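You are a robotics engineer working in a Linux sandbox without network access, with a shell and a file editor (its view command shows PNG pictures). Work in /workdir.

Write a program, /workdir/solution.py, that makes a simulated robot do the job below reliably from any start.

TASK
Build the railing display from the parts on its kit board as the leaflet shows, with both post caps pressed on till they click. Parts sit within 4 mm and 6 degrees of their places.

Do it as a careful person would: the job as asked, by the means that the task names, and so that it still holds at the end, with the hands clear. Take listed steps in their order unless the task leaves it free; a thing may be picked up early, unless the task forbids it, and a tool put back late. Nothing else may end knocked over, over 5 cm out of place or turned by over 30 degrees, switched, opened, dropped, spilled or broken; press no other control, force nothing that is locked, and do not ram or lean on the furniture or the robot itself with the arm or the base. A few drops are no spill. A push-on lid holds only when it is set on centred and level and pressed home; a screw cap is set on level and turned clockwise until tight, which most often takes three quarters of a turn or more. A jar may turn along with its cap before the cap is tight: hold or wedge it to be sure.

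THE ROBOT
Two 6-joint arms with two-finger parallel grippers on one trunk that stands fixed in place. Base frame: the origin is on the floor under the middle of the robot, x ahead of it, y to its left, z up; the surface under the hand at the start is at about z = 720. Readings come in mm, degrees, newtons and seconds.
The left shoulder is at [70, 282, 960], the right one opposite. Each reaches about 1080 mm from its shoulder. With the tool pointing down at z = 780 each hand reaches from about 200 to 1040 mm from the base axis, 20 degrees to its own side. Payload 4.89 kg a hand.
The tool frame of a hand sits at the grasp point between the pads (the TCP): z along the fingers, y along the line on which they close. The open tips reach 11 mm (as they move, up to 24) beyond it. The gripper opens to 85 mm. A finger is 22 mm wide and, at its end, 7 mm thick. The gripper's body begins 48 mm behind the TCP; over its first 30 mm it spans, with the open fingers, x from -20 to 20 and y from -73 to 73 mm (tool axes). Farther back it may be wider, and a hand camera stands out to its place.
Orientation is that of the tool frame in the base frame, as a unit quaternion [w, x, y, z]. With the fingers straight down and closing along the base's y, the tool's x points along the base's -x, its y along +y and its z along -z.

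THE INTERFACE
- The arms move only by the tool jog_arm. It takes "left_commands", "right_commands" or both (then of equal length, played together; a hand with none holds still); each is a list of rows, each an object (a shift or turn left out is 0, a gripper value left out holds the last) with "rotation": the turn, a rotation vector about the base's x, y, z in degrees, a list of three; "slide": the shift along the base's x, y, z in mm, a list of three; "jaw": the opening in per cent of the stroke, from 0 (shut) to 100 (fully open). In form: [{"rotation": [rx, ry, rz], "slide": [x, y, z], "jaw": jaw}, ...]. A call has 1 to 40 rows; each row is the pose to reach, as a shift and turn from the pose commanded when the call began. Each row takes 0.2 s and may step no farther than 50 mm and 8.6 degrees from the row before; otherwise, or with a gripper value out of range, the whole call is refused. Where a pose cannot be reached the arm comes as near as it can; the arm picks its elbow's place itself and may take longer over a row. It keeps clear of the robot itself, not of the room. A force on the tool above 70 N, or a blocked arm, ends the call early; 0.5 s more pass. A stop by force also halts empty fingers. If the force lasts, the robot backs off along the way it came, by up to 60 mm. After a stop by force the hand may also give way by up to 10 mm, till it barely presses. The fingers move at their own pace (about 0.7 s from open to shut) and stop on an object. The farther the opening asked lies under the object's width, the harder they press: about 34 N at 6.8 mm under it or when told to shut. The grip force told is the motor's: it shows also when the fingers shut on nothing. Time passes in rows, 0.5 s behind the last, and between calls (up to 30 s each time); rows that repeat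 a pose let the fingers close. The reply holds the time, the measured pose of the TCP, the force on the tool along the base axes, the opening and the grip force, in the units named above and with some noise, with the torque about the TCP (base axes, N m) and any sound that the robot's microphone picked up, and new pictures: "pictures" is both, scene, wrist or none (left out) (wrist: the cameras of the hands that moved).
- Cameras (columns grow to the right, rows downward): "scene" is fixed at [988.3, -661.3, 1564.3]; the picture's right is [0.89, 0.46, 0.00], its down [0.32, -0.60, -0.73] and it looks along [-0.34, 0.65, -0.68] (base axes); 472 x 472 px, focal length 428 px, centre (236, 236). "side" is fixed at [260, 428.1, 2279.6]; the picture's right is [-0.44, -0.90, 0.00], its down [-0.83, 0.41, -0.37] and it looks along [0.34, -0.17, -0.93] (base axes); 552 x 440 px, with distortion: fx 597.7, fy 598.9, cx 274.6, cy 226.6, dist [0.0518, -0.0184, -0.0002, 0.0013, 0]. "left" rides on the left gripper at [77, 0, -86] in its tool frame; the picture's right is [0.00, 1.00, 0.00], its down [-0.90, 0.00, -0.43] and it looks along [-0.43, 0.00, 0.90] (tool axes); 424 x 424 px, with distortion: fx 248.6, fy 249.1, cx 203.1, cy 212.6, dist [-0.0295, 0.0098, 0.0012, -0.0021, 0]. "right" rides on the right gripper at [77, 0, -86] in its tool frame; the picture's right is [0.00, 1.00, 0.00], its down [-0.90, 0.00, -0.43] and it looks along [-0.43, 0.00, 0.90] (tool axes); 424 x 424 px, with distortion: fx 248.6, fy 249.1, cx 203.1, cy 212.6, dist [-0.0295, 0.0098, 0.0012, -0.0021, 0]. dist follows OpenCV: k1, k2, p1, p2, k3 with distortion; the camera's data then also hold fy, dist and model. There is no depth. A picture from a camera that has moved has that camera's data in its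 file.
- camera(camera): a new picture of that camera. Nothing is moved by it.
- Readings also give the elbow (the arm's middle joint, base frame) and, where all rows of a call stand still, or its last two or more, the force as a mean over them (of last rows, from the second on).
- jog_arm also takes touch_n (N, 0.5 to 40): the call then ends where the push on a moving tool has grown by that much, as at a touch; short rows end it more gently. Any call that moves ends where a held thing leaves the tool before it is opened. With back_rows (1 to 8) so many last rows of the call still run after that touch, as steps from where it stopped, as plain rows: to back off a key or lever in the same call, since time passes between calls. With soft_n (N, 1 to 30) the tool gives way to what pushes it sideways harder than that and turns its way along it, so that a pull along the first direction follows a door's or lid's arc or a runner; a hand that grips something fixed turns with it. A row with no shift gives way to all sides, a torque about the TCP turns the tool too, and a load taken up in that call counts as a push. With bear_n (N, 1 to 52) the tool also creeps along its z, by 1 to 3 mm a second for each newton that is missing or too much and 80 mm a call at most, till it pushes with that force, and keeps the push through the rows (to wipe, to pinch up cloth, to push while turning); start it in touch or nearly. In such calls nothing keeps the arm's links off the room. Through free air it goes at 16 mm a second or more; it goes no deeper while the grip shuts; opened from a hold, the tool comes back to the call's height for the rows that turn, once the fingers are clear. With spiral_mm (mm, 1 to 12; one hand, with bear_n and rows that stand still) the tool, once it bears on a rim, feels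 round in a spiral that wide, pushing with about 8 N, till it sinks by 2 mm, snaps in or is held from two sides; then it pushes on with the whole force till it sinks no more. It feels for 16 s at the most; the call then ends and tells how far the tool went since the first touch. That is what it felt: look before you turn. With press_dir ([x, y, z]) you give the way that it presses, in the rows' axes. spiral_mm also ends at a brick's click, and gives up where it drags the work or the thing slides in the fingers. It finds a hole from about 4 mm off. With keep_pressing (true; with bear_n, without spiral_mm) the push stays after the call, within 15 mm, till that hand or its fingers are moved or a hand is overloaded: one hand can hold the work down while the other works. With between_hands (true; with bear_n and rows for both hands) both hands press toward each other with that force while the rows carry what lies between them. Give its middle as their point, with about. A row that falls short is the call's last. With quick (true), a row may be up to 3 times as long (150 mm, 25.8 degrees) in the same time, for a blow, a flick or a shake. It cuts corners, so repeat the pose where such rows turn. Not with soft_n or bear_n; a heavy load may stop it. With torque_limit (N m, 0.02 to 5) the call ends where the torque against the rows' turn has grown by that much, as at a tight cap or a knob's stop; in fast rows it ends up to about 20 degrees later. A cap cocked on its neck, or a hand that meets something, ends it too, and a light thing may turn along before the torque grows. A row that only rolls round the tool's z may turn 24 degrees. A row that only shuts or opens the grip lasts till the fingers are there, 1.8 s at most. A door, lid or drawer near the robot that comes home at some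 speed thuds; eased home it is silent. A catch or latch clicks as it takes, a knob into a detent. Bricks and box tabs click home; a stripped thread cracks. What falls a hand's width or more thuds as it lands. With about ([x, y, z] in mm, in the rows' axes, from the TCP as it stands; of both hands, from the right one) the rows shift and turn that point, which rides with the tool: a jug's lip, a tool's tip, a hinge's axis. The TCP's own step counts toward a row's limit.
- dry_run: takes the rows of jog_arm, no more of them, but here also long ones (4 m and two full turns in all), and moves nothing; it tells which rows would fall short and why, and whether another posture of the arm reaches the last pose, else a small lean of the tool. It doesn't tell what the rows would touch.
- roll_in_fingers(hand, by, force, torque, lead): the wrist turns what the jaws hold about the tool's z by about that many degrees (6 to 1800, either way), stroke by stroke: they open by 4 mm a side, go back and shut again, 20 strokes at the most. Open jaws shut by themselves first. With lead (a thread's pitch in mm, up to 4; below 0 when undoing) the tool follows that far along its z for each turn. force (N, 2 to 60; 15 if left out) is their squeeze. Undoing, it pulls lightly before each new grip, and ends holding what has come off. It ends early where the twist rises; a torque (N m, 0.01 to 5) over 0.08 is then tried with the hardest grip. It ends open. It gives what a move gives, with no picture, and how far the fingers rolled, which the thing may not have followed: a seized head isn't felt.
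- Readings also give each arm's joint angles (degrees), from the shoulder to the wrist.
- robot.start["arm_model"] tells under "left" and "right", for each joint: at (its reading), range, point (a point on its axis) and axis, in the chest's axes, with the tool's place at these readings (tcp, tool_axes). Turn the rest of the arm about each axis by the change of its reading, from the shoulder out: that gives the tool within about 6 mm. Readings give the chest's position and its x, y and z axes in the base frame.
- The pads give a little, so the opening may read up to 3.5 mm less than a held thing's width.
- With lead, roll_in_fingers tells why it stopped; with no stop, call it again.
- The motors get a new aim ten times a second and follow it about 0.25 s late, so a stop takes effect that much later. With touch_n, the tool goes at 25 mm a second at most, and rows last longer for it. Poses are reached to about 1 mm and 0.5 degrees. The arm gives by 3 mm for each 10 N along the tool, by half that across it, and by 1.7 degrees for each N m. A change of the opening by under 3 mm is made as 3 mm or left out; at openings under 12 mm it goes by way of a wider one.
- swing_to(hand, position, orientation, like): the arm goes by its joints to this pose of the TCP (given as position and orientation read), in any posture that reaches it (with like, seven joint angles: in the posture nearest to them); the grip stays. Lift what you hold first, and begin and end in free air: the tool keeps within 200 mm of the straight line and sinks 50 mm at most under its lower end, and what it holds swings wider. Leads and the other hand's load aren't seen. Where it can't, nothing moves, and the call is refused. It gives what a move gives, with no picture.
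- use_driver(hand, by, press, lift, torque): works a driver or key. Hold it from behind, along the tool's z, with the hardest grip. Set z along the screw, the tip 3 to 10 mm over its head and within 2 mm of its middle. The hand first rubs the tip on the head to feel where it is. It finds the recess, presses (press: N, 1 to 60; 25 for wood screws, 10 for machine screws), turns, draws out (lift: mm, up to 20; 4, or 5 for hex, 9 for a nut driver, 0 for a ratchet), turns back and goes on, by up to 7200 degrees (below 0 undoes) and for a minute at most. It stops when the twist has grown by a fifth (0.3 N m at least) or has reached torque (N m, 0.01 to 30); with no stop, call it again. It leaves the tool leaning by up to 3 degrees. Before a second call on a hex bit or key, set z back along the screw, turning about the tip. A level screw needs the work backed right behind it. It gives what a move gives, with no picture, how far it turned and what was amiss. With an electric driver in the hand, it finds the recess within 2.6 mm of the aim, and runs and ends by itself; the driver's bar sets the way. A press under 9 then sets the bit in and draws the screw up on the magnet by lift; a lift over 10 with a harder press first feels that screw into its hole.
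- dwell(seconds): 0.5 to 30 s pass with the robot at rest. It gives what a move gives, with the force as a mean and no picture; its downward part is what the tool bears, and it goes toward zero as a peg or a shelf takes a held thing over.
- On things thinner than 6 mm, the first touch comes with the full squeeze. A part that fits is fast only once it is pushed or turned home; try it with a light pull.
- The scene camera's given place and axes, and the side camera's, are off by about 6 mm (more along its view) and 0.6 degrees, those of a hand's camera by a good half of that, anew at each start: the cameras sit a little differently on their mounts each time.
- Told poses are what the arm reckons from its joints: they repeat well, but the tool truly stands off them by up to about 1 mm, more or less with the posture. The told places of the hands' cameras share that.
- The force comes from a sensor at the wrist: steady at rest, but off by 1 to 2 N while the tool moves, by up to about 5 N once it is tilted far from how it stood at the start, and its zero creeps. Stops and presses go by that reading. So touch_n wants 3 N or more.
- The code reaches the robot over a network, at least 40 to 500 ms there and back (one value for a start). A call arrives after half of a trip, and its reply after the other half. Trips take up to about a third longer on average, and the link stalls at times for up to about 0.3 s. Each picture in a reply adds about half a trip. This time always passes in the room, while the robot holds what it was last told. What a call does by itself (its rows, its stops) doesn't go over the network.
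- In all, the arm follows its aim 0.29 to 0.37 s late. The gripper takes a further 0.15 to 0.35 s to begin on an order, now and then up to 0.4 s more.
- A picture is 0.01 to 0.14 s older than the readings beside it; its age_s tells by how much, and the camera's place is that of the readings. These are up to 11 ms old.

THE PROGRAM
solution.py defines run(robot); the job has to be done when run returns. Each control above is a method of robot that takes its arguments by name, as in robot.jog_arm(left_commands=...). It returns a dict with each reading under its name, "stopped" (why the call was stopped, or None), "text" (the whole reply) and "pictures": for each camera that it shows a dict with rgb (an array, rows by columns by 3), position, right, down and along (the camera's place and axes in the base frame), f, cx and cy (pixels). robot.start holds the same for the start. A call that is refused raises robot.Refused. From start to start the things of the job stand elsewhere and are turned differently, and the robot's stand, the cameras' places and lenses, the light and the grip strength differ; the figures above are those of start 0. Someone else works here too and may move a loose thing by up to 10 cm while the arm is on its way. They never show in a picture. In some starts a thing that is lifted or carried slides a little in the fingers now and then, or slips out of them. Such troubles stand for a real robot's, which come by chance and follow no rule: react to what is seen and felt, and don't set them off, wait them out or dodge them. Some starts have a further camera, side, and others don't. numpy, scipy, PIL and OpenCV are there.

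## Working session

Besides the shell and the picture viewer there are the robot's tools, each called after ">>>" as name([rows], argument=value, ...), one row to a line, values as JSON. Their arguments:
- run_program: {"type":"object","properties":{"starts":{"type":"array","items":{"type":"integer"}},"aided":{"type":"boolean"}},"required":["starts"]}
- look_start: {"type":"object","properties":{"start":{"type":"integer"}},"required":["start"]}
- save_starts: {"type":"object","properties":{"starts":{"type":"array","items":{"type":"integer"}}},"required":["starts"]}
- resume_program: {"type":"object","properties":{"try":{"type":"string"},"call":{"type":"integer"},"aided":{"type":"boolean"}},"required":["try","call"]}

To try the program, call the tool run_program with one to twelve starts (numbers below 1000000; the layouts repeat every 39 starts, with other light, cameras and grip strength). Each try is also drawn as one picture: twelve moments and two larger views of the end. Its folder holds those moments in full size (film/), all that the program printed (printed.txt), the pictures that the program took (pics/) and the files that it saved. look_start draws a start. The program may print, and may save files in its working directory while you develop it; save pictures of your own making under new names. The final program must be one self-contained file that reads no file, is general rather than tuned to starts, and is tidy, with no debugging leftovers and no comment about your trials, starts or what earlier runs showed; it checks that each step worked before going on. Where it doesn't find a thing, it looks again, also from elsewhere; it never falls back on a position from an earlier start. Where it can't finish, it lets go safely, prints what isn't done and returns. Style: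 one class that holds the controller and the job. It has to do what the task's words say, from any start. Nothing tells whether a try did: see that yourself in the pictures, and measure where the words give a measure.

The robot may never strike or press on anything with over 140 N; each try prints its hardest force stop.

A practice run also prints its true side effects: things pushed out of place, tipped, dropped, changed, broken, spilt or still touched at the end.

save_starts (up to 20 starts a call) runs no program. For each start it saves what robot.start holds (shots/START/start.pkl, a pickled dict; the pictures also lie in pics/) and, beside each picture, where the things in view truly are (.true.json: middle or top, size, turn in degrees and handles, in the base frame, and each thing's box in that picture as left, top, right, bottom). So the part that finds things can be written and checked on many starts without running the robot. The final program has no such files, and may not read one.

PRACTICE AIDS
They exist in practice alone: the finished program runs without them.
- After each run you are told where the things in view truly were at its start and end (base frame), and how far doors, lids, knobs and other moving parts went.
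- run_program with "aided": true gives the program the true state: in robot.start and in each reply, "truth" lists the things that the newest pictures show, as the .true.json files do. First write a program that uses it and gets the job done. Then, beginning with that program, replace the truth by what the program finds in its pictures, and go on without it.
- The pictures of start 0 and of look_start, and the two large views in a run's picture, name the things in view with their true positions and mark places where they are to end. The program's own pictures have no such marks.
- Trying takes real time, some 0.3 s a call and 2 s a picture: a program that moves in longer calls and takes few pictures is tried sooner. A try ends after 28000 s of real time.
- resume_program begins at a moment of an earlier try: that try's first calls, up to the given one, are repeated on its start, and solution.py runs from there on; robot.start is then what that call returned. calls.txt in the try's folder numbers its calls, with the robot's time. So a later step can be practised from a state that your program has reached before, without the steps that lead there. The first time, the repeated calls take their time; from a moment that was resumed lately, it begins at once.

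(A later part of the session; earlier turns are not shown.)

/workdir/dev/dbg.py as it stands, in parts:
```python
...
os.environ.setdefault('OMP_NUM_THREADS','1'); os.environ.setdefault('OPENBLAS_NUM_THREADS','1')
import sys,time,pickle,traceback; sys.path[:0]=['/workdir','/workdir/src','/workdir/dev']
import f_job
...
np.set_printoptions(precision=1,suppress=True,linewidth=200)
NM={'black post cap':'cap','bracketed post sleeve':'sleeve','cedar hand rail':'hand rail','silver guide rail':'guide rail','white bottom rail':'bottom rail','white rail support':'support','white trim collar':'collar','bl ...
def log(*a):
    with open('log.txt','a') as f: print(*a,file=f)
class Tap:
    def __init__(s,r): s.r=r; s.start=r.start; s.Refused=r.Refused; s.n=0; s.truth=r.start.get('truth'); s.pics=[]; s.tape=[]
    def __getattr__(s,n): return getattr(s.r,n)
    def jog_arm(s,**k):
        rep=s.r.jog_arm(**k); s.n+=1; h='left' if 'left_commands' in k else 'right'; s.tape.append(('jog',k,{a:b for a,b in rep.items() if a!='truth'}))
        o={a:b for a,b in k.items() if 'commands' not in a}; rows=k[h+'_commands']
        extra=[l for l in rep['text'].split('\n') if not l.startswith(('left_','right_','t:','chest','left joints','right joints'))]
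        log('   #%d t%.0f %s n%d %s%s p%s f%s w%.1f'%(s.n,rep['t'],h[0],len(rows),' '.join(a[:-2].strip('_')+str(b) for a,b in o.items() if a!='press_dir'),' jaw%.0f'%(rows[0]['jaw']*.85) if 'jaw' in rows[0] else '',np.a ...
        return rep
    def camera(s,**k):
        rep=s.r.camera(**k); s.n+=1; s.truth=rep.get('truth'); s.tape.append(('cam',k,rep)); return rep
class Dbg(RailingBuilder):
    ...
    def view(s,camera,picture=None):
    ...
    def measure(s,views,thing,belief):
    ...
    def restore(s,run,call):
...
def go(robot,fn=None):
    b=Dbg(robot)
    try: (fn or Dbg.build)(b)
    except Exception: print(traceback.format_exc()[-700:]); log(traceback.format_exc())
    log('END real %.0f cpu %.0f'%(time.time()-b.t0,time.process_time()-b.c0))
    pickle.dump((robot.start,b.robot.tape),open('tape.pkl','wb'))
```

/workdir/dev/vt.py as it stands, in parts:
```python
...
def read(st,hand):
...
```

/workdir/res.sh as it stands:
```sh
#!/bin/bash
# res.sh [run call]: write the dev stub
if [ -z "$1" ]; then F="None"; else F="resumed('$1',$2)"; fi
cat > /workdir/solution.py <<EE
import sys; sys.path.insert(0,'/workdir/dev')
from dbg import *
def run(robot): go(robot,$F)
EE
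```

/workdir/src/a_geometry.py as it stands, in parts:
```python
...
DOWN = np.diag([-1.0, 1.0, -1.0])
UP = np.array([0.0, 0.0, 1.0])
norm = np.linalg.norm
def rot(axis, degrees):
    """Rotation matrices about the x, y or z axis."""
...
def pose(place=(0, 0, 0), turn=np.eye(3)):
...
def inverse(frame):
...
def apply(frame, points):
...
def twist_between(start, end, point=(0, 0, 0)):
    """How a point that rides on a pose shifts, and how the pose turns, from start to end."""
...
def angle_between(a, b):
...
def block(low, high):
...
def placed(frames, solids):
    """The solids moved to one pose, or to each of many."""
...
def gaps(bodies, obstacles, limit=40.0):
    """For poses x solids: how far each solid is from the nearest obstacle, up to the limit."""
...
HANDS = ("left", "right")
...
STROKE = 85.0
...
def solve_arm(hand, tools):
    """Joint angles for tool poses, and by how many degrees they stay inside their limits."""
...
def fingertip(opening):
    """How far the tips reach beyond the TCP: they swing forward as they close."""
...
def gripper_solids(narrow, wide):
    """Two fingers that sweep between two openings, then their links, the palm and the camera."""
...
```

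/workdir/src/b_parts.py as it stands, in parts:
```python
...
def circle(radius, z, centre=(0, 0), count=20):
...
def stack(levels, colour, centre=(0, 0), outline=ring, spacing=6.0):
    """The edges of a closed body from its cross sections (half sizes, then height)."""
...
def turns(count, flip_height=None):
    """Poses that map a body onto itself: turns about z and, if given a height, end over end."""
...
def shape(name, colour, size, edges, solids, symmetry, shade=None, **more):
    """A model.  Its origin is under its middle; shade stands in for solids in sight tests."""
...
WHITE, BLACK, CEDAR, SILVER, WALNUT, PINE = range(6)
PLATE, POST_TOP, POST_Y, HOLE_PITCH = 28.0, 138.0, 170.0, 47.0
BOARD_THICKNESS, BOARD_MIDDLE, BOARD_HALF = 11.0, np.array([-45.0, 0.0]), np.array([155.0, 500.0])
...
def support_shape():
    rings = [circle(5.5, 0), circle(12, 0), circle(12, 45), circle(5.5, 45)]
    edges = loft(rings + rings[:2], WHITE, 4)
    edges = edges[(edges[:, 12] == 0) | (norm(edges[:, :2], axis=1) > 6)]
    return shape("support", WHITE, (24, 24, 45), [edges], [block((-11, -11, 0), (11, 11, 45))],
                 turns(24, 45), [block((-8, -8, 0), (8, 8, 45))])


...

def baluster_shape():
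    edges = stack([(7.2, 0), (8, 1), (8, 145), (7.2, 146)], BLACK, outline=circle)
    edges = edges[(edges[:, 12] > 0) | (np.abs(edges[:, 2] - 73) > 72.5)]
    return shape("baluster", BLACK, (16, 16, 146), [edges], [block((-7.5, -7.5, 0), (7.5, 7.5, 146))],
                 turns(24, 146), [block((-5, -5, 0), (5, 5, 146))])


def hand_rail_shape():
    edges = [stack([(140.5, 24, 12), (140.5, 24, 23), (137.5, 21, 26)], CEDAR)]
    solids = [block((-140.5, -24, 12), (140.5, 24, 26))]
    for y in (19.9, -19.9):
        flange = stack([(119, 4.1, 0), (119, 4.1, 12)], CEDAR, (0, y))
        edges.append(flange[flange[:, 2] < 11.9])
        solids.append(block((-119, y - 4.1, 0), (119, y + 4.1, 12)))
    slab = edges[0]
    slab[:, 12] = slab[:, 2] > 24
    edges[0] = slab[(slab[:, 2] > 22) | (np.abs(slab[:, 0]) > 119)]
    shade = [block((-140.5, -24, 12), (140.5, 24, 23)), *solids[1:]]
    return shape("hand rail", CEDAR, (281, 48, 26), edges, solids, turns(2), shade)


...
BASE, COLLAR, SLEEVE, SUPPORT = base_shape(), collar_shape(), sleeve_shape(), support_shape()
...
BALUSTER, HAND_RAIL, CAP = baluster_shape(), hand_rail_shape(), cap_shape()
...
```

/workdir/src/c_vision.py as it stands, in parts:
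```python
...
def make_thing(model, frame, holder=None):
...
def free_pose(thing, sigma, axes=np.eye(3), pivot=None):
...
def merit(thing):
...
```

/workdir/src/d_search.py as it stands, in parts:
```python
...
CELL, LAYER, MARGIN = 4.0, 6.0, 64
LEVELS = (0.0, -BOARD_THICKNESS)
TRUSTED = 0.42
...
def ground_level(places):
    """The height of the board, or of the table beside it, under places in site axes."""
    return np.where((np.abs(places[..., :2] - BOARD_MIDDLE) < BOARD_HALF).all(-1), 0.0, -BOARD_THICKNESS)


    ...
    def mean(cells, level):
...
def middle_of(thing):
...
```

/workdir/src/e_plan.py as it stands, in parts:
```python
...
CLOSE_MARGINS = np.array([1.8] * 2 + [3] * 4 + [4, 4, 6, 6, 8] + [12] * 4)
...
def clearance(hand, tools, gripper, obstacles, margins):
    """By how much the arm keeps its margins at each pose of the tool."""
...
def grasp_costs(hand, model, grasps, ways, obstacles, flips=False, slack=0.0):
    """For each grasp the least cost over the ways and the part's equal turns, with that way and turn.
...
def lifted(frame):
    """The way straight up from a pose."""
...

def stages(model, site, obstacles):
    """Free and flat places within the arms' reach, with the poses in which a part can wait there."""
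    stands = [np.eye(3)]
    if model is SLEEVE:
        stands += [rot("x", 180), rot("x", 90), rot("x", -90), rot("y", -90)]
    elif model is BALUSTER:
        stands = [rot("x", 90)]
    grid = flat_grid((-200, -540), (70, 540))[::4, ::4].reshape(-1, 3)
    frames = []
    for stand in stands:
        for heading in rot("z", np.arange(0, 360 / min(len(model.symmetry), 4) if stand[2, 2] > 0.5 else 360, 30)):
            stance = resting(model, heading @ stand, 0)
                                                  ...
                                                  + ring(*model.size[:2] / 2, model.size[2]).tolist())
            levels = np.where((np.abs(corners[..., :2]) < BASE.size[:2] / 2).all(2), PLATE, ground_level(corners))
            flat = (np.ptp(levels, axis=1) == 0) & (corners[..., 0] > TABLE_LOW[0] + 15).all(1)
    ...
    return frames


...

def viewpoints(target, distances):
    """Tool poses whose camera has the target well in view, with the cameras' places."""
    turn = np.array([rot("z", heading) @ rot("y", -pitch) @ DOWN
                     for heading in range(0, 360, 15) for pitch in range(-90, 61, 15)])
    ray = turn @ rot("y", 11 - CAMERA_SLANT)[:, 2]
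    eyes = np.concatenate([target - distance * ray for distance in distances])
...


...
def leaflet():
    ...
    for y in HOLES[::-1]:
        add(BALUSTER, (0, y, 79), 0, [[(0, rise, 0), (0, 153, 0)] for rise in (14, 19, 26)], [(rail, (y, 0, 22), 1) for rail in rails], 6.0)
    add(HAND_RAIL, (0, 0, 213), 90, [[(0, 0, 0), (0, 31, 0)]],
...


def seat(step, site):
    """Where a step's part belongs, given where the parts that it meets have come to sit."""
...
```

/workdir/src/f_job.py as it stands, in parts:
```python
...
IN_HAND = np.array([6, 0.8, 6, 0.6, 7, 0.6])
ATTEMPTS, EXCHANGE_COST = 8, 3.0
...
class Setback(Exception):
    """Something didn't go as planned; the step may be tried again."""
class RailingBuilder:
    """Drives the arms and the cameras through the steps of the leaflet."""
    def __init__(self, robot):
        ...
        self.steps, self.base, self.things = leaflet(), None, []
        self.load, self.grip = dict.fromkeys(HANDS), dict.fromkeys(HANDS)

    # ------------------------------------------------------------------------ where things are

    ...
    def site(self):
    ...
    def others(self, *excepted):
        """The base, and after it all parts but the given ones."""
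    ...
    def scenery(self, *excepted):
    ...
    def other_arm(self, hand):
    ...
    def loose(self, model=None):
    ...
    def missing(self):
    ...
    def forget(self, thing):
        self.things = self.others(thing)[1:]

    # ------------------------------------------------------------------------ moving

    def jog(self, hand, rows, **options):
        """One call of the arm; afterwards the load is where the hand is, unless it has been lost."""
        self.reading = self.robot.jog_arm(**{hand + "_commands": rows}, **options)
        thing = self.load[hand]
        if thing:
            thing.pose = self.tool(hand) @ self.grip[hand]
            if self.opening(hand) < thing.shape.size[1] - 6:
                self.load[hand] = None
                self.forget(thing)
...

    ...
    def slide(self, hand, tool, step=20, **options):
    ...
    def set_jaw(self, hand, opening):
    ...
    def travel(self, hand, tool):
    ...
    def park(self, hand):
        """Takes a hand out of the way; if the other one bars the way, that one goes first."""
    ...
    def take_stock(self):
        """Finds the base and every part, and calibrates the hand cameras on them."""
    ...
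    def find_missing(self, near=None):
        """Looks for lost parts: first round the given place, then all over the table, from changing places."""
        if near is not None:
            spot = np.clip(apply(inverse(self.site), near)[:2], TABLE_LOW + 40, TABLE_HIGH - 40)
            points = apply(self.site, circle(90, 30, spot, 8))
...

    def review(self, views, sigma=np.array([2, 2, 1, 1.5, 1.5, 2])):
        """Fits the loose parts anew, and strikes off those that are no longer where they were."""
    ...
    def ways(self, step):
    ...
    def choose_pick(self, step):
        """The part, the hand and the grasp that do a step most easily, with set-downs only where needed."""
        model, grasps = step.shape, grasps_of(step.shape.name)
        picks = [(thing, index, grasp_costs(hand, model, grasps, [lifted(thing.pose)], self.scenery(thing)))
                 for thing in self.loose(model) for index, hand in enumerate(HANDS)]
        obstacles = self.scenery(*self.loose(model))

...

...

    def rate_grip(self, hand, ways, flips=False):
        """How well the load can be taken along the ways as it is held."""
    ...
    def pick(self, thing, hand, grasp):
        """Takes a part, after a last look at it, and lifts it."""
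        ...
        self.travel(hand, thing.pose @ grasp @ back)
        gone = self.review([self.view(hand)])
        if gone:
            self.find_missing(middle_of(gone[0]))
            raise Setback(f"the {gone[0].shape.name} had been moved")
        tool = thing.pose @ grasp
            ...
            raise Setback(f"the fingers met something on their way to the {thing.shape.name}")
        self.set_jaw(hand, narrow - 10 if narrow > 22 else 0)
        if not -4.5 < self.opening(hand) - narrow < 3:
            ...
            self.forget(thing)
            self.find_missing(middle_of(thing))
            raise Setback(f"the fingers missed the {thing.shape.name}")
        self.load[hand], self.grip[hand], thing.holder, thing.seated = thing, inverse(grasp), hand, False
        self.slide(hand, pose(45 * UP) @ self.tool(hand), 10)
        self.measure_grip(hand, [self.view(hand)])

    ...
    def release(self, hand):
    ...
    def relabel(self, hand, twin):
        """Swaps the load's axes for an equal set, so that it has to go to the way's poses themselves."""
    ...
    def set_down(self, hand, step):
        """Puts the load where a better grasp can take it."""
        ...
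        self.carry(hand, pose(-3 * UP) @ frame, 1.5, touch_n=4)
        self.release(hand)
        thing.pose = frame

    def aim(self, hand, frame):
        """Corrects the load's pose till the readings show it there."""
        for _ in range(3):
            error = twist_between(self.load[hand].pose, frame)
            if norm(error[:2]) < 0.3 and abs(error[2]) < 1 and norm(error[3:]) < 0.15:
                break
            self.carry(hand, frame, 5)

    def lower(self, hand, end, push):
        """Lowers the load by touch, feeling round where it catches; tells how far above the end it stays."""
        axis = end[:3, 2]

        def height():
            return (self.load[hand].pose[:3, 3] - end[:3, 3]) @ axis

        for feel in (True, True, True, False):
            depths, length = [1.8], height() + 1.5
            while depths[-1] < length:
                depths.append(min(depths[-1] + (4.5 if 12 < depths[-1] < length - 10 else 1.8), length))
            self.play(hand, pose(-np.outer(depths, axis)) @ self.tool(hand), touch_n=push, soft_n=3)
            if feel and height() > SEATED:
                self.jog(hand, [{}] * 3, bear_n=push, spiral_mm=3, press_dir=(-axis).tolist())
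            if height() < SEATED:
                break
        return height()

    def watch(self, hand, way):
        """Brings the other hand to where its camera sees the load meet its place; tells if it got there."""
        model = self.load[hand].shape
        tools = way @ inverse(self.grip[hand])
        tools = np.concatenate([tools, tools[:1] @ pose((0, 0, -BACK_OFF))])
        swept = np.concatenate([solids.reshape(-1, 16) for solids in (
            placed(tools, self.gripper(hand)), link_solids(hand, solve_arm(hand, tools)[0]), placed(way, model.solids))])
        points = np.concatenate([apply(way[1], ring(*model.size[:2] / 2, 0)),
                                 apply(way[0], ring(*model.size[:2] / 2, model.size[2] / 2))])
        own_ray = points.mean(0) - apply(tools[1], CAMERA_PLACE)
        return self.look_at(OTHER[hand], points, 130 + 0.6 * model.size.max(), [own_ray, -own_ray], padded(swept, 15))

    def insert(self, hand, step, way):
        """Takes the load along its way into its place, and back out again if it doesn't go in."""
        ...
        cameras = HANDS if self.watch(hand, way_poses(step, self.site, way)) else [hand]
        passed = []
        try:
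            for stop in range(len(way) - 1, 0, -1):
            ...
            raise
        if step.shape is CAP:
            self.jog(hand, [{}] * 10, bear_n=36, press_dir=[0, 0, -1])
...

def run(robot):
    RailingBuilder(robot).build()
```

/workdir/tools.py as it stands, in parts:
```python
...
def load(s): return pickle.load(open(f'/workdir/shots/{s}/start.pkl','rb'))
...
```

View /workdir/v/t.png

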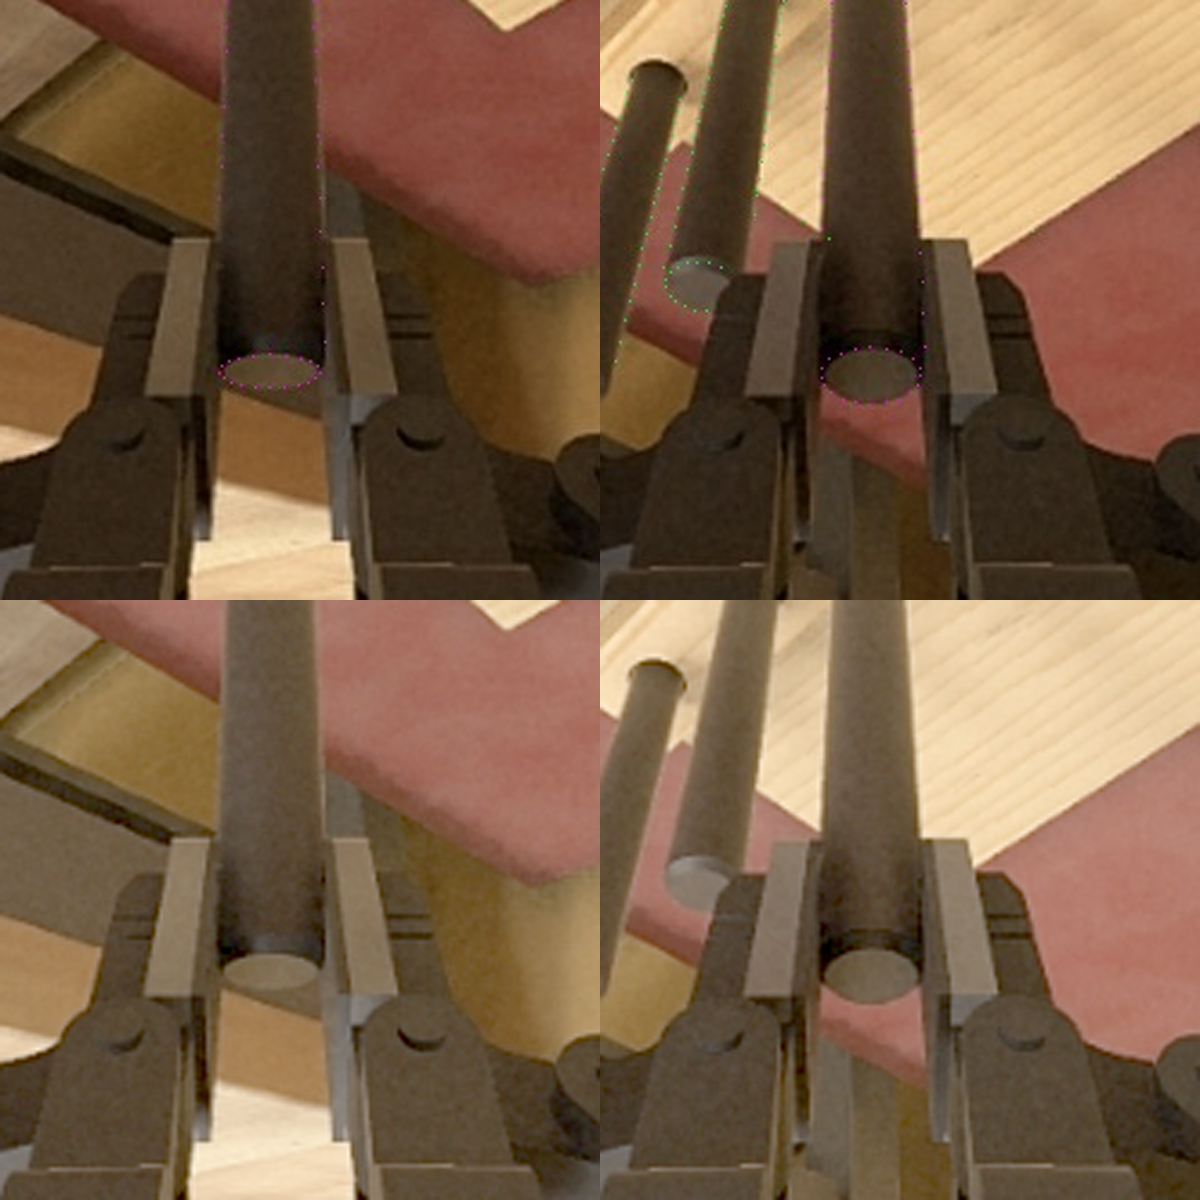

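```bash
cd /workdir && cat > dev/replay.py <<'E'
from dbg import *
import glob
class Replay:
    class Refused(Exception): pass
    def __init__(s,run):
        s.dir=glob.glob('/workdir/runs/%s*/'%run)[0]
        s.start,s.tape=pickle.load(open(s.dir+'tape.pkl','rb')); s.i=0
        s.first=min(int(f[-7:-4]) for f in glob.glob(s.dir+'state*.pkl')) if open(s.dir+'log.txt').read().startswith('===') else 0
    def next(s,kind):
        k,a,rep=s.tape[s.i]; s.i+=1
        assert k==kind,(s.i,k,kind)
        return rep
    def jog_arm(s,**k): return s.next('jog')
    def camera(s,**k): return s.next('cam')
def views_of(b,R,calls):
    V=[]
    for n,(k,a,rep) in enumerate(R.tape[:max(calls)-R.first],1+R.first):
        if k=='jog': b.reading=rep
        elif n in calls:
            h=a['camera']; v=b.view(h,rep['pictures'][h]); v.n=n; v.truth=rep.get('truth'); V.append(v); b.robot.truth=v.truth
    return V
def at(run,call):
    os.chdir('/workdir/v'); R=Replay(run); b=Dbg(R); b.restore(run,call); R.i=call-R.first; return b,R
E
cat > /tmp/a.py <<'E'
import sys; sys.path.insert(0,'/workdir/dev')
from replay import *
def bal(rt,rb,L):
    edges = stack([(rt, 0), (rb, L), (rb, 146-L), (rt, 146)], BLACK, outline=circle)
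    edges = edges[(edges[:, 12] > 0)&(np.abs(edges[:,2]-73)<73-L) | (np.abs(edges[:, 2] - 73) > 72.9)]
    return shape("baluster", BLACK, (16, 16, 146), [edges], [block((-7.5, -7.5, 0), (7.5, 7.5, 146))], turns(24, 146), [block((-4.5, -4.5, 0), (4.5, 4.5, 146))])
D=[]
for st,c,p in ((202,216,(-3.3,96.1,308)),(224,238,(-4,49.1,309.1)),(246,261,(-3,1.7,308.1)),(269,284,(-5.6,-46,306.7)),(292,306,(-7.5,-90.4,307.7))):
    b,R=at('011',st); b.things=[t for t in b.things if t.seated]; V=views_of(b,R,[c-1,c]); D.append((b,V,p,b.tool('left')))
for rt,rb in product((6.5,6.75,7,7.2),(7.8,8)):
    m=bal(rt,rb,3); out=[];sup=[]
    for b,V,p,tool in D:
        th=make_thing(m,b.site@pose(np.subtract(p,(0,0,73))))
        bel=lambda t:free_pose(t,IN_HAND*2,tool[:3,:3],(0,0,138))
        fit(V,[th],[bel(th)],b.others()); RailingBuilder.measure(b,V,th,bel(th)); P=th.pose; sup.append(th.support)
        fit(V[:1],[th],[bel(th)],b.others(),FINE); out.append(twist_between(inverse(tool)@P,inverse(tool)@th.pose,(0,0,138)))
    print(rt,rb,'%.3f'%np.mean(sup),np.mean(out,0))
E
python /tmp/a.py
```

```text
6.5 7.8 0.859 [-2.7  0.   3.3 -0.   0.3  0. ]
6.5 8 0.821 [-3.9  0.   4.7 -0.  -0.9  0. ]
6.75 7.8 0.840 [-3.6  0.   4.3 -0.   1.4  0. ]
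6.75 8 0.803 [-4.7  0.1  5.7  0.   0.5 -0. ]
7 7.8 0.824 [-4.6  0.1  5.5  0.   2.   0. ]
7 8 0.787 [-5.6  0.   6.7  0.   2.  -0. ]
7.2 7.8 0.822 [-5.   0.1  5.8  0.   2.1 -0. ]
7.2 8 0.782 [-6.5  0.1  7.6  0.1  2.7 -0. ]
```

```bash
cd /workdir && sed -i 's/product((6.5,6.75,7,7.2),(7.8,8))/product((6.0,6.2,6.4),(7.5,7.65,7.8))/' /tmp/a.py && python /tmp/a.py; python - <<'E'
import pickle
for run in ('009','011'):
    s,t=pickle.load(open('/workdir/runs/%s_start0/tape.pkl'%run,'rb'))
    print([(round(a['left_commands'][0]['jaw']*.85),r['left_grip_width'],r['left_grasp_force']) for k,a,r in t if k=='jog' and 'left_commands' in a and 'jaw' in a['left_commands'][0]])
E
```

```text
6.0 7.5 0.856 [ 1.  -0.  -1.4 -0.  -1.1  0. ]
6.0 7.65 0.873 [ 0.1 -0.  -0.3 -0.1 -1.9  0. ]
6.0 7.8 0.867 [-0.8 -0.   0.8 -0.1 -2.6  0. ]
6.2 7.5 0.861 [ 0.4  0.  -0.6 -0.  -0.2  0. ]
6.2 7.65 0.881 [-0.5  0.   0.5 -0.  -0.7  0. ]
6.2 7.8 0.879 [-1.5 -0.   1.7 -0.1 -1.5  0. ]
6.4 7.5 0.857 [-0.3  0.   0.4 -0.   0.5  0. ]
6.4 7.65 0.879 [-1.2  0.   1.5 -0.   0.3  0. ]
6.4 7.8 0.873 [-2.2 -0.   2.6 -0.1 -0.3  0. ]
[(85, 85.2, 0.1), (85, 85.2, 0.1), (64, 74.0, 29.2), (85, 84.8, 0.1), (85, 85.2, 0.0), (64, 74.0, 30.8), (85, 84.8, 0.1), (68, 68.0, 0.0), (46, 56.0, 32.1), (68, 68.5, 0.0), (68, 68.5, 0.0), (46, 56.0, 30.6), (68, 68.5, 0.0), (36, 36.5, 0.1), (14, 23.5, 27.1)]
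[(36, 36.5, 0.1), (14, 23.5, 27.6), (36, 35.5, 0.0), (42, 41.5, 0.1), (20, 30.0, 33.5), (42, 41.5, 0.0), (42, 41.5, 0.1), (20, 30.0, 33.4), (42, 41.5, 0.0), (28, 27.5, 0.0), (0, 15.5, 33.8), (28, 28.5, 0.1), (28, 28.5, 0.1), (0, 15.5, 34.2), (28, 28.5, 0.0), (28, 28.5, 0.0), (0, 15.5, 33.8), (28, 28.5, 0.1), (28, 28.5, 0.1), (0, 16.0, 34.0), (28, 27.5, 0.1), (28, 27.5, 0.1), (0, 15.5, 33.9), (28, 28.5, 0.0), (60, 60.5, 0.1), (38, 48.0, 30.5), (60, 60.5, 0.0), (72, 72.5, 0.0), (50, 60.0, 29.8), (72, 72.5, 0.0), (72, 72.5, 0.1), (50, 60.0, 29.2), (72, 72.8, 0.0)]
```

```bash
cd /workdir && python - <<'E'
def sub(f,a,b,n=1):
    t=open(f).read(); assert t.count(a)>=1,(f,a); open(f,'w').write(t.replace(a,b))
f='src/b_parts.py'
t=open(f).read()
i=t.index('def baluster_shape'); j=t.index('def hand_rail_shape')
t=t[:i]+'''def baluster_shape():
    edges = stack([(6.3, 0), (7.7, 3), (7.7, 143), (6.3, 146)], BLACK, outline=circle)
    from_middle = np.abs(edges[:, 2] - 73)
    edges = edges[(edges[:, 12] > 0) & (from_middle < 70) | (from_middle > 72.9)]
    return shape("baluster", BLACK, (15.6, 15.6, 146), [edges], [block((-7.5, -7.5, 0), (7.5, 7.5, 146))],
                 turns(24, 146), [block((-4.5, -4.5, 0), (4.5, 4.5, 146))])


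'''+t[j:]
open(f,'w').write(t)
sub(f,'[circle(5.5, 0), circle(12, 0), circle(12, 45), circle(5.5, 45)]','[circle(5.5, 0), circle(11.8, 0), circle(11.8, 45), circle(5.5, 45)]')
sub(f,'(24, 24, 45)','(23.6, 23.6, 45)')
f='src/e_plan.py'
sub(f,'(0, y, 79)','(0, y, 78)')
sub(f,'for rise in (14, 19, 26)]','for rise in (15, 20, 27)]')
sub(f,'(0, 153, 0)','(0, 154, 0)')
sub(f,'''def stages(''','''def way_out(thing, obstacles):
    """The way straight up from where a part is, far enough to free it from what is round it."""
    frames = pose(np.outer((45, 85, 125, 165), UP)) @ thing.pose
    free = gaps(placed(frames, thing.shape.solids), obstacles, 10).min(1) > 5
    return np.array([thing.pose, frames[free.argmax()]])


def stages(''')
sub(f,'''def viewpoints(target, distances):
    """Tool poses whose camera has the target well in view, with the cameras' places."""
    turn = np.array([rot("z", heading) @ rot("y", -pitch) @ DOWN
                     for heading in range(0, 360, 15) for pitch in range(-90, 61, 15)])
''','''def tool_turns(pitches):
    return np.array([rot("z", heading) @ rot("y", -pitch) @ DOWN for heading in range(0, 360, 15) for pitch in pitches])


def fingertip_poses(point):
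    """Tool poses in which the lowest part of the shut fingers rests on the point."""
    turn = tool_turns(range(-45, 46, 15))
    tips = np.outer(-9 * np.sign(turn[:, 2, 0].round(3)), (1, 0, 0)) + fingertip(0) * UP
    return pose(point - np.einsum("nij,nj->ni", turn, tips), turn)


def viewpoints(target, distances):
    """Tool poses whose camera has the target well in view, with the cameras' places."""
    turn = tool_turns(range(-90, 61, 15))
''')
f='src/d_search.py'
sub(f,'LEVELS = (0.0, -BOARD_THICKNESS)','LEVELS = (PLATE, 0.0, -BOARD_THICKNESS)')
sub(f,'''    """The height of the board, or of the table beside it, under places in site axes."""
    return np.where((np.abs(places[..., :2] - BOARD_MIDDLE) < BOARD_HALF).all(-1), 0.0, -BOARD_THICKNESS)
''','''    """The height of the base's plate, the board or the table under places in site axes."""
    return np.select([(np.abs(places[..., :2]) < BASE.size[:2] / 2).all(-1),
                      (np.abs(places[..., :2] - BOARD_MIDDLE) < BOARD_HALF).all(-1)], LEVELS[:2], LEVELS[2])
''')
sub('src/e_plan.py','''np.where((np.abs(corners[..., :2]) < BASE.size[:2] / 2).all(2), PLATE, ground_level(corners))''','ground_level(corners)')
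f='src/f_job.py'
sub(f,'''        self.load, self.grip = dict.fromkeys(HANDS), dict.fromkeys(HANDS)
''','''        self.load, self.grip = dict.fromkeys(HANDS), dict.fromkeys(HANDS)
        self.lost_at, self.clicked = [], False
''')
sub(f,'''        self.things = self.others(thing)[1:]
''','''        self.things = self.others(thing)[1:]
        self.lost_at.append(middle_of(thing))
''')
sub(f,'''        self.reading = self.robot.jog_arm(**{hand + "_commands": rows}, **options)
''','''        try:
            self.reading = self.robot.jog_arm(**{hand + "_commands": rows}, **options)
        except self.robot.Refused as refusal:
            raise Setback(f"a move was refused: {refusal}") from refusal
        self.clicked |= any(word in str(self.reading.get("heard")) for word in ("snap", "click"))
''')
sub(f,'''        gone = self.review([self.view(hand)])
        if gone:
            self.find_missing(middle_of(gone[0]))
''','''        gone = self.review([self.view(hand)])
        if gone:
''')
sub(f,'''            self.find_missing(middle_of(thing))
''','')
sub(f,'self.set_jaw(hand, narrow - 10 if narrow > 22 else 0)','self.set_jaw(hand, 0)')
sub(f,'''        self.slide(hand, pose(45 * UP) @ self.tool(hand), 10)
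''','''        rise = way_out(thing, self.scenery(thing))[1, 2, 3] - thing.pose[2, 3]
        self.slide(hand, pose(rise * UP) @ self.tool(hand), 10)
''')
sub(f,'grasp_costs(hand, model, grasps, [lifted(thing.pose)], self.scenery(thing)))\n                 for thing in self.loose(model) for index, hand in enumerate(HANDS)]','grasp_costs(hand, model, grasps, [way_out(thing, around)], around))\n                 for thing in self.loose(model) for around in [self.scenery(thing)] for index, hand in enumerate(HANDS)]')
t=open(f).read()
i=t.index('        if step.shape is CAP:'); j=t.index('def run(')
t=t[:i]+'''        self.release(hand)
        thing.pose = seat(step, self.site)
        if step.shape is CAP:
            self.press(hand, thing)
        self.inspect(step, thing, [self.view(camera) for camera in cameras])

    def press(self, hand, cap):
        """Presses on the middle of a cap with shut fingers till it clicks."""
        tools = fingertip_poses(apply(cap.pose, CAP.size * UP))
        above = pose(25 * UP) @ tools
        joints, room = solve_arm(hand, above)
        obstacles = np.concatenate([self.scenery(cap), self.other_arm(hand)])
        fits = (clearance(hand, tools, gripper_solids(0, 0), obstacles, CLOSE_MARGINS) > 0) & (room > 0)
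        costs = angle_between(tools[:, :3, 2], -UP) + np.abs(joints - self.joints(hand)).max(1) / 2 + 60 / (1 + np.abs(room))
        best = np.where(fits, costs, np.inf).argmin()
        self.set_jaw(hand, 0)
        self.travel(hand, above[best])
        self.slide(hand, pose(-4 * UP) @ tools[best], 2.5, touch_n=6)
        for force in (40, 52, 52):
            if not self.clicked:
                self.jog(hand, [{}] * 12, bear_n=force, press_dir=[0, 0, -1])
        self.slide(hand, above[best], 8)
        self.set_jaw(hand, STROKE)

    def inspect(self, step, thing, views):
        """Counts a step as done if the pictures show its part in its place."""
        goal = seat(step, self.site)
        self.measure(views, thing, free_pose(thing, np.array([2, 2, 3, 1.5, 1.5, 2])))
        error = twist_between(goal, thing.pose, thing.shape.middle)
        print("inspect", step.shape.name, error, round(merit(thing), 2), round(thing.seen), self.clicked) if norm(error[:2]) > 1 or norm(error) > 2 or merit(thing) < 0.6 else 0  # BUILD
        thing.seated, step.thing = True, thing

    def complete(self, step):
        for _ in range(ATTEMPTS):
            try:
                if not any(self.load.values()):
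                    while self.lost_at:
                        self.find_missing(self.lost_at.pop())
                    if not self.loose(step.shape):
                        self.find_missing()
                    if not self.loose(step.shape):
                        break
                    self.pick(*self.choose_pick(step))
                hand = next(hand for hand in HANDS if self.load[hand])
                rating = self.rate_grip(hand, self.ways(step), True)
                if rating.costs[0] == np.inf:
                    self.set_down(hand, step)
                else:
                    self.relabel(hand, rating.twin[0])
                    self.insert(hand, step, step.ways[rating.way[0]])
                    return
            except Setback as trouble:
                print(f"{step.shape.name}: {trouble}")
        raise Setback(f"the {step.shape.name} could not be put in")

    def build(self):
        self.take_stock()
        for step in self.steps:
            if not step.thing:
                self.complete(step)
        for hand in HANDS:
            self.park(hand)


'''+t[j:]
open(f,'w').write(t)
sub(f,'''        passed = []
        try:''','''        passed, self.clicked = [], False
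        try:''')
sub(f,'''        if near is not None:
            spot''','''        if near is not None and self.missing():
            spot''')
f='dev/dbg.py'
sub(f,"""    except Exception: print(traceback.format_exc()[-700:]); log""","""    except Exception as e: print('FAIL',repr(e) if isinstance(e,Setback) else traceback.format_exc()[-400:]); log""")
sub(f,"""class Tap:""","""def _print(*a): log('PRINT',*a); print(*a)
f_job.print=_print
class Tap:""")
E
./res.sh; python -c "import solution"
```

```text
(no output)
```

>>> run_program(starts=[1,2,3,4,5,6], aided=true)

```text
start 1: the program ran to its end; ended at 325 s after 122 calls; force stops 0; side effects: railing sleeve1 is still touched; picture: runs/012_start1/film.png
truly, at the start (base frame, mm): white trim collar middle [801.0, 520.0, 740.0], turned -36.0 degrees; bracketed post sleeve middle [800.0, -329.0, 830.0], turned -91.0 degrees; white trim collar middle [810.0, 631.0, 740.0], turned -109.0 degrees; bracketed post sleeve middle [954.0, -35.0, 841.0], turned -3.0 degrees; white rail support middle [943.0, 767.0, 732.0], turned 179.0 degrees; white bottom rail middle [713.0, 553.0, 746.0], turned -90.0 degrees; silver guide rail middle [666.0, 255.0, 742.0], turned 87.0 degrees; black baluster middle [808.0, -43.0, 804.0], turned -90.0 degrees; black baluster middle [808.0, -90.0, 804.0], turned -90.0 degrees; black baluster middle [808.0, -137.0, 804.0], turned -90.0 degrees; black baluster middle [808.0, -184.0, 804.0], turned -90.0 degrees; black baluster middle [808.0, -231.0, 804.0], turned -90.0 degrees; cedar hand rail middle [718.0, -87.0, 744.0], turned -90.0 degrees; black post cap middle [928.0, 556.0, 748.0], turned -18.0 degrees; black post cap middle [819.0, 731.0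, 748.0], turned 88.0 degrees; vice screw bar middle [508.0, -530.0, 926.0], turned to -0.0 degrees (shut 0.0, open 200.0)
truly, at the end (base frame, mm): white trim collar middle [864.0, 63.0, 768.0], turned 90.0 degrees; bracketed post sleeve middle [863.0, 81.0, 982.0], turned 90.0 degrees; white trim collar middle [863.0, 402.0, 768.0], turned -90.0 degrees; bracketed post sleeve middle [863.0, 393.0, 869.0], turned -90.0 degrees; white rail support middle [943.0, 767.0, 732.0], turned 179.0 degrees; white bottom rail middle [713.0, 553.0, 746.0], turned -90.0 degrees; silver guide rail middle [666.0, 255.0, 742.0], turned 87.0 degrees; black baluster middle [808.0, -43.0, 804.0], turned -90.0 degrees; black baluster middle [808.0, -90.0, 804.0], turned -90.0 degrees; black baluster middle [808.0, -137.0, 804.0], turned -90.0 degrees; black baluster middle [808.0, -184.0, 804.0], turned -90.0 degrees; black baluster middle [808.0, -231.0, 804.0], turned -90.0 degrees; cedar hand rail middle [718.0, -87.0, 744.0], turned -90.0 degrees; black post cap middle [928.0, 556.0, 748.0], turned -18.0 degrees; black post cap middle [819.0, 731.0, 748.0], turned 88.0 degrees; railing display base middle [863.0, 233.0, 800.0], turned -90.0 degrees
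truly, parts that move: vice screw bar turns from 0 (shut) to 200 (open) degrees: -0 at the start, -0 to -0 on the way, -0 at the end; vice jaw slides from 0 (shut) to 80 (open) mm: -0 at the start, -0 to -0 on the way, -0 at the end
inspect collar [-0.5 -1.1  0.2  0.3 -0.8 -0.1] 0.8 124 False
sleeve: it has shifted in the fingers
sleeve: there is no clear way for the right hand
sleeve: there is no clear way for the right hand
sleeve: there is no clear way for the right hand
sleeve: there is no clear way for the right hand
sleeve: there is no clear way for the right hand
sleeve: there is no clear way for the right hand
sleeve: there is no clear way for the right hand
FAIL Setback('the sleeve could not be put in')

start 2: the program ran to its end; ended at 321 s after 130 calls; force stops 0; side effects: none; picture: runs/012_start2/film.png
truly, at the start (base frame, mm): white trim collar middle [758.0, 483.0, 740.0], turned -94.0 degrees; bracketed post sleeve middle [842.0, -160.0, 841.0], turned 98.0 degrees; white trim collar middle [744.0, 691.0, 738.0], turned 89.0 degrees; bracketed post sleeve middle [1036.0, -44.0, 748.0], turned -90.0 degrees; white rail support middle [912.0, 632.0, 753.0], turned -112.0 degrees; white bottom rail middle [624.0, 566.0, 746.0], turned -93.0 degrees; silver guide rail middle [663.0, 183.0, 742.0], turned -90.0 degrees; black baluster middle [758.0, -93.0, 804.0], turned -90.0 degrees; black baluster middle [758.0, -140.0, 804.0], turned -90.0 degrees; black baluster middle [758.0, -187.0, 804.0], turned -90.0 degrees; black baluster middle [758.0, -234.0, 804.0], turned -90.0 degrees; black baluster middle [758.0, -281.0, 804.0], turned -90.0 degrees; cedar hand rail middle [668.0, -137.0, 744.0], turned -90.0 degrees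; black post cap middle [857.0, 725.0, 737.0], turned 7.0 degrees; black post cap middle [846.0, 582.0, 748.0], turned -72.0 degrees; railing display base middle [813.0, 183.0, 800.0], turned -90.0 degrees
truly, at the end (base frame, mm): white trim collar middle [812.0, 12.0, 768.0], turned 0.0 degrees; bracketed post sleeve middle [814.0, 344.0, 869.0], turned -90.0 degrees; white trim collar middle [813.0, 353.0, 768.0], turned 0.0 degrees; bracketed post sleeve middle [1036.0, -44.0, 748.0], turned -90.0 degrees; white rail support middle [912.0, 632.0, 753.0], turned -112.0 degrees; white bottom rail middle [624.0, 566.0, 746.0], turned -93.0 degrees; silver guide rail middle [663.0, 183.0, 742.0], turned -90.0 degrees; black baluster middle [758.0, -93.0, 804.0], turned -90.0 degrees; black baluster middle [758.0, -140.0, 804.0], turned -90.0 degrees; black baluster middle [758.0, -187.0, 804.0], turned -90.0 degrees; black baluster middle [758.0, -234.0, 804.0], turned -90.0 degrees; black baluster middle [758.0, -281.0, 804.0], turned -90.0 degrees; cedar hand rail middle [668.0, -137.0, 744.0], turned -90.0 degrees; black post cap middle [857.0, 725.0, 737.0], turned 7.0 degrees; black post cap middle [846.0, 582.0, 748.0], turned -72.0 degrees; railing display base middle [813.0, 183.0, 800.0], turned -90.0 degrees
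truly, parts that move: vice jaw slides from 0 (shut) to 80 (open) mm: -0 at the start, -0 to -0 on the way, -0 at the end
sleeve: no hand can take the sleeve where it lies
sleeve: no hand can take the sleeve where it lies
sleeve: no hand can take the sleeve where it lies
sleeve: no hand can take the sleeve where it lies
sleeve: no hand can take the sleeve where it lies
sleeve: no hand can take the sleeve where it lies
sleeve: no hand can take the sleeve where it lies
sleeve: no hand can take the sleeve where it lies
FAIL Setback('the sleeve could not be put in')

start 3: the program ran to its end; ended at 872 s after 387 calls; force stops 0; side effects: none; picture: runs/012_start3/film.png
truly, at the start (base frame, mm): white trim collar middle [819.0, 522.0, 740.0], turned -118.0 degrees; bracketed post sleeve middle [896.0, -134.0, 841.0], turned 123.0 degrees; white trim collar middle [799.0, 654.0, 740.0], turned -137.0 degrees; bracketed post sleeve middle [903.0, -308.0, 841.0], turned -14.0 degrees; white rail support middle [947.0, 695.0, 742.0], turned 79.0 degrees; white bottom rail middle [713.0, 503.0, 746.0], turned -90.0 degrees; silver guide rail middle [728.0, 181.0, 742.0], turned 75.0 degrees; black baluster middle [808.0, -93.0, 804.0], turned -90.0 degrees; black baluster middle [808.0, -140.0, 804.0], turned -90.0 degrees; black baluster middle [808.0, -187.0, 804.0], turned -90.0 degrees; black baluster middle [808.0, -234.0, 804.0], turned -90.0 degrees; black baluster middle [808.0, -281.0, 804.0], turned -90.0 degrees; cedar hand rail middle [721.0, -182.0, 744.0], turned 104.0 degrees; black post cap middle [991.0, 293.0, 744.0], turned -94.0 degrees; black post cap middle [918.0, 568.0, 748.0], turned -85.0 degrees
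truly, at the end (base frame, mm): white trim collar middle [863.0, 352.0, 768.0], turned -90.0 degrees; bracketed post sleeve middle [864.0, 344.0, 869.0], turned -90.0 degrees; white trim collar middle [863.0, 13.0, 768.0], turned -180.0 degrees; bracketed post sleeve middle [863.0, 22.0, 869.0], turned 90.0 degrees; white rail support middle [863.0, 183.0, 781.0], turned -12.0 degrees; white bottom rail middle [864.0, 184.0, 819.0], turned -90.0 degrees; silver guide rail middle [864.0, 183.0, 945.0], turned 90.0 degrees; black baluster middle [864.0, 277.0, 882.0], turned -120.0 degrees; black baluster middle [863.0, 231.0, 882.0], turned 14.0 degrees; black baluster middle [864.0, 184.0, 882.0], turned 11.0 degrees; black baluster middle [864.0, 136.0, 882.0], turned -46.0 degrees; black baluster middle [864.0, 89.0, 882.0], turned -74.0 degrees; cedar hand rail middle [721.0, -182.0, 744.0], turned 104.0 degrees; black post cap middle [990.0, 294.0, 744.0], turned -94.0 degrees; black post cap middle [918.0, 568.0, 748.0], turned -85.0 degrees; railing display base middle [863.0, 183.0, 800.0], turned -90.0 degrees
truly, parts that move: vice jaw slides from 0 (shut) to 80 (open) mm: -0 at the start, -0 to -0 on the way, -0 at the end
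inspect collar [-1.8  0.4  0.2 -0.4 -0.3 -0.6] 0.77 64 False
inspect bottom rail [ 0.6  0.9 -0.4 -0.1 -0.3 -0.1] 0.92 264 False
hand rail: no hand can take the hand rail where it lies
hand rail: no hand can take the hand rail where it lies
hand rail: no hand can take the hand rail where it lies
hand rail: no hand can take the hand rail where it lies
hand rail: no hand can take the hand rail where it lies
hand rail: no hand can take the hand rail where it lies
hand rail: no hand can take the hand rail where it lies
hand rail: no hand can take the hand rail where it lies
FAIL Setback('the hand rail could not be put in')

start 4: the program ran to its end; ended at 198 s after 67 calls; force stops 0; side effects: none; picture: runs/012_start4/film.png
truly, at the start (base frame, mm): white trim collar middle [808.0, 583.0, 740.0], turned -94.0 degrees; bracketed post sleeve middle [926.0, 1.0, 841.0], turned -153.0 degrees; white trim collar middle [919.0, 807.0, 736.0], turned 177.0 degrees; bracketed post sleeve middle [787.0, -283.0, 830.0], turned -116.0 degrees; white rail support middle [883.0, 680.0, 753.0], turned 174.0 degrees; white bottom rail middle [713.0, 603.0, 746.0], turned -90.0 degrees; silver guide rail middle [713.0, 283.0, 742.0], turned -90.0 degrees; black baluster middle [808.0, 7.0, 804.0], turned -90.0 degrees; black baluster middle [808.0, -40.0, 804.0], turned -90.0 degrees; black baluster middle [808.0, -87.0, 804.0], turned -90.0 degrees; black baluster middle [808.0, -134.0, 804.0], turned -90.0 degrees; black baluster middle [808.0, -181.0, 804.0], turned -90.0 degrees; cedar hand rail middle [718.0, -37.0, 744.0], turned -90.0 degrees; black post cap middle [931.0, 604.0, 748.0], turned -174.0 degrees; black post cap middle [949.0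, 680.0, 748.0], turned 179.0 degrees; vice jaw middle [582.0, -480.0, 950.0], slid to -0.0 (shut 0.0, open 80.0)
truly, at the end (base frame, mm): white trim collar middle [808.0, 583.0, 740.0], turned -94.0 degrees; bracketed post sleeve middle [926.0, 1.0, 841.0], turned -153.0 degrees; white trim collar middle [917.0, 794.0, 738.0], turned 177.0 degrees; bracketed post sleeve middle [787.0, -283.0, 830.0], turned -116.0 degrees; white rail support middle [883.0, 680.0, 753.0], turned 174.0 degrees; white bottom rail middle [713.0, 603.0, 746.0], turned -90.0 degrees; silver guide rail middle [713.0, 283.0, 742.0], turned -90.0 degrees; black baluster middle [808.0, 7.0, 804.0], turned -90.0 degrees; black baluster middle [808.0, -40.0, 804.0], turned -90.0 degrees; black baluster middle [808.0, -87.0, 804.0], turned -90.0 degrees; black baluster middle [808.0, -134.0, 804.0], turned -90.0 degrees; black baluster middle [808.0, -181.0, 804.0], turned -90.0 degrees; cedar hand rail middle [718.0, -37.0, 744.0], turned -90.0 degrees; black post cap middle [931.0, 604.0, 748.0], turned -174.0 degrees; black post cap middle [949.0, 680.0, 748.0], turned 179.0 degrees; railing leaflet middle [1088.0, 663.0, 853.0], turned -90.0 degrees
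truly, parts that move: vice jaw slides from 0 (shut) to 80 (open) mm: -0 at the start, -0 to -0 on the way, -0 at the end
collar: the collar slipped out of the fingers
FAIL m=np.vstack([np.hstack(ims[j:j+3]) for j in range(0,len(ims),3)])
    return _nx.concatenate(arrs, 0, dtype=dtype, casting=casting)
           ~~~~~~~~~~~~~~~^^^^^^^^^^^^^^^^^^^^^^^^^^^^^^^^^^^^^^^
ValueError: need at least one array to concatenate

start 5: the program ran to its end; ended at 1066 s after 453 calls; force stops 0; side effects: none; picture: runs/012_start5/film.png
truly, at the start (base frame, mm): white trim collar middle [758.0, 533.0, 740.0], turned -94.0 degrees; bracketed post sleeve middle [755.0, -322.0, 830.0], turned 135.0 degrees; white trim collar middle [757.0, 696.0, 740.0], turned 26.0 degrees; bracketed post sleeve middle [852.0, -79.0, 841.0], turned 175.0 degrees; white rail support middle [854.0, 751.0, 742.0], turned 124.0 degrees; white bottom rail middle [656.0, 589.0, 746.0], turned 89.0 degrees; silver guide rail middle [648.0, 269.0, 742.0], turned 106.0 degrees; black baluster middle [758.0, -43.0, 804.0], turned -90.0 degrees; black baluster middle [758.0, -90.0, 804.0], turned -90.0 degrees; black baluster middle [758.0, -137.0, 804.0], turned -90.0 degrees; black baluster middle [758.0, -184.0, 804.0], turned -90.0 degrees; black baluster middle [758.0, -231.0, 804.0], turned -90.0 degrees; cedar hand rail middle [668.0, -87.0, 744.0], turned -90.0 degrees; black post cap middle [859.0, 524.0, 748.0], turned 17.0 degrees; black post cap middle [884.0, 678.0, 748.0], turned 42.0 degrees; vice jaw middle [532.0, -530.0, 950.0], slid to -0.0 (shut 0.0, open 80.0)
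truly, at the end (base frame, mm): white trim collar middle [813.0, 403.0, 768.0], turned -90.0 degrees; bracketed post sleeve middle [812.0, 71.0, 869.0], turned 90.0 degrees; white trim collar middle [812.0, 63.0, 768.0], turned -90.0 degrees; bracketed post sleeve middle [813.0, 394.0, 869.0], turned -90.0 degrees; white rail support middle [814.0, 233.0, 781.0], turned 35.0 degrees; white bottom rail middle [813.0, 233.0, 819.0], turned -90.0 degrees; silver guide rail middle [812.0, 232.0, 945.0], turned -90.0 degrees; black baluster middle [812.0, 327.0, 882.0], turned -120.0 degrees; black baluster middle [813.0, 279.0, 882.0], turned -105.0 degrees; black baluster middle [813.0, 233.0, 882.0], turned -85.0 degrees; black baluster middle [813.0, 186.0, 882.0], turned -90.0 degrees; black baluster middle [813.0, 139.0, 882.0], turned -120.0 degrees; cedar hand rail middle [812.0, 233.0, 957.0], turned -90.0 degrees; black post cap middle [812.0, 62.0, 986.0], turned 90.0 degrees; black post cap middle [813.0, 403.0, 986.0], turned -180.0 degrees; vice jaw middle [532.0, -530.0, 950.0], slid to -0.0 (shut 0.0, open 80.0)
truly, parts that move: vice jaw slides from 0 (shut) to 80 (open) mm: -0 at the start, -0 to -0 on the way, -0 at the end
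sleeve: the sleeve slipped out of the fingers
inspect sleeve [-0.6  0.9  0.7  0.  -0.2  0.2] 0.76 339 False
inspect sleeve [-0.7 -1.3  0.3  0.1 -0.1  0.3] 0.83 305 False
baluster: the baluster slipped out of the fingers

start 6: the program ran to its end; ended at 769 s after 325 calls; force stops 0; side effects: none; picture: runs/012_start6/film.png
truly, at the start (base frame, mm): white trim collar middle [758.0, 483.0, 740.0], turned -94.0 degrees; bracketed post sleeve middle [824.0, -102.0, 841.0], turned -54.0 degrees; white trim collar middle [849.0, 719.0, 735.0], turned -81.0 degrees; bracketed post sleeve middle [867.0, -351.0, 830.0], turned 175.0 degrees; white rail support middle [770.0, 711.0, 742.0], turned -39.0 degrees; white bottom rail middle [684.0, 505.0, 746.0], turned -90.0 degrees; silver guide rail middle [663.0, 183.0, 742.0], turned -90.0 degrees; black baluster middle [758.0, -93.0, 804.0], turned -90.0 degrees; black baluster middle [758.0, -140.0, 804.0], turned -90.0 degrees; black baluster middle [758.0, -187.0, 804.0], turned -90.0 degrees; black baluster middle [758.0, -234.0, 804.0], turned -90.0 degrees; black baluster middle [758.0, -281.0, 804.0], turned -90.0 degrees; cedar hand rail middle [620.0, -121.0, 739.0], turned -90.0 degrees; black post cap middle [868.0, 473.0, 748.0], turned -95.0 degrees; black post cap middle [834.0, 568.0, 748.0], turned 175.0 degrees; vice jaw middle [532.0, -580.0, 950.0], slid to -0.0 (shut 0.0, open 80.0)
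truly, at the end (base frame, mm): white trim collar middle [813.0, 12.0, 768.0], turned 0.0 degrees; bracketed post sleeve middle [813.0, 343.0, 869.0], turned -90.0 degrees; white trim collar middle [813.0, 352.0, 768.0], turned 90.0 degrees; bracketed post sleeve middle [813.0, 21.0, 869.0], turned 90.0 degrees; white rail support middle [814.0, 183.0, 781.0], turned -113.0 degrees; white bottom rail middle [812.0, 182.0, 819.0], turned 90.0 degrees; silver guide rail middle [813.0, 182.0, 945.0], turned 90.0 degrees; black baluster middle [813.0, 276.0, 882.0], turned -75.0 degrees; black baluster middle [813.0, 229.0, 882.0], turned -74.0 degrees; black baluster middle [813.0, 182.0, 882.0], turned -75.0 degrees; black baluster middle [813.0, 135.0, 882.0], turned -61.0 degrees; black baluster middle [812.0, 88.0, 882.0], turned -60.0 degrees; cedar hand rail middle [620.0, -121.0, 739.0], turned -90.0 degrees; black post cap middle [868.0, 473.0, 748.0], turned -95.0 degrees; black post cap middle [834.0, 568.0, 748.0], turned 175.0 degrees; railing display base middle [813.0, 183.0, 800.0], turned -90.0 degrees
truly, parts that move: vice jaw slides from 0 (shut) to 80 (open) mm: -0 at the start, -0 to -0 on the way, -0 at the end
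inspect collar [-1.  -0.4 -0.1 -0.1 -0.6 -0.1] 0.75 76 False
hand rail: no hand can take the hand rail where it lies
hand rail: no hand can take the hand rail where it lies
hand rail: no hand can take the hand rail where it lies
hand rail: no hand can take the hand rail where it lies
hand rail: no hand can take the hand rail where it lies
hand rail: no hand can take the hand rail where it lies
hand rail: no hand can take the hand rail where it lies
hand rail: no hand can take the hand rail where it lies
FAIL Setback('the hand rail could not be put in')
```

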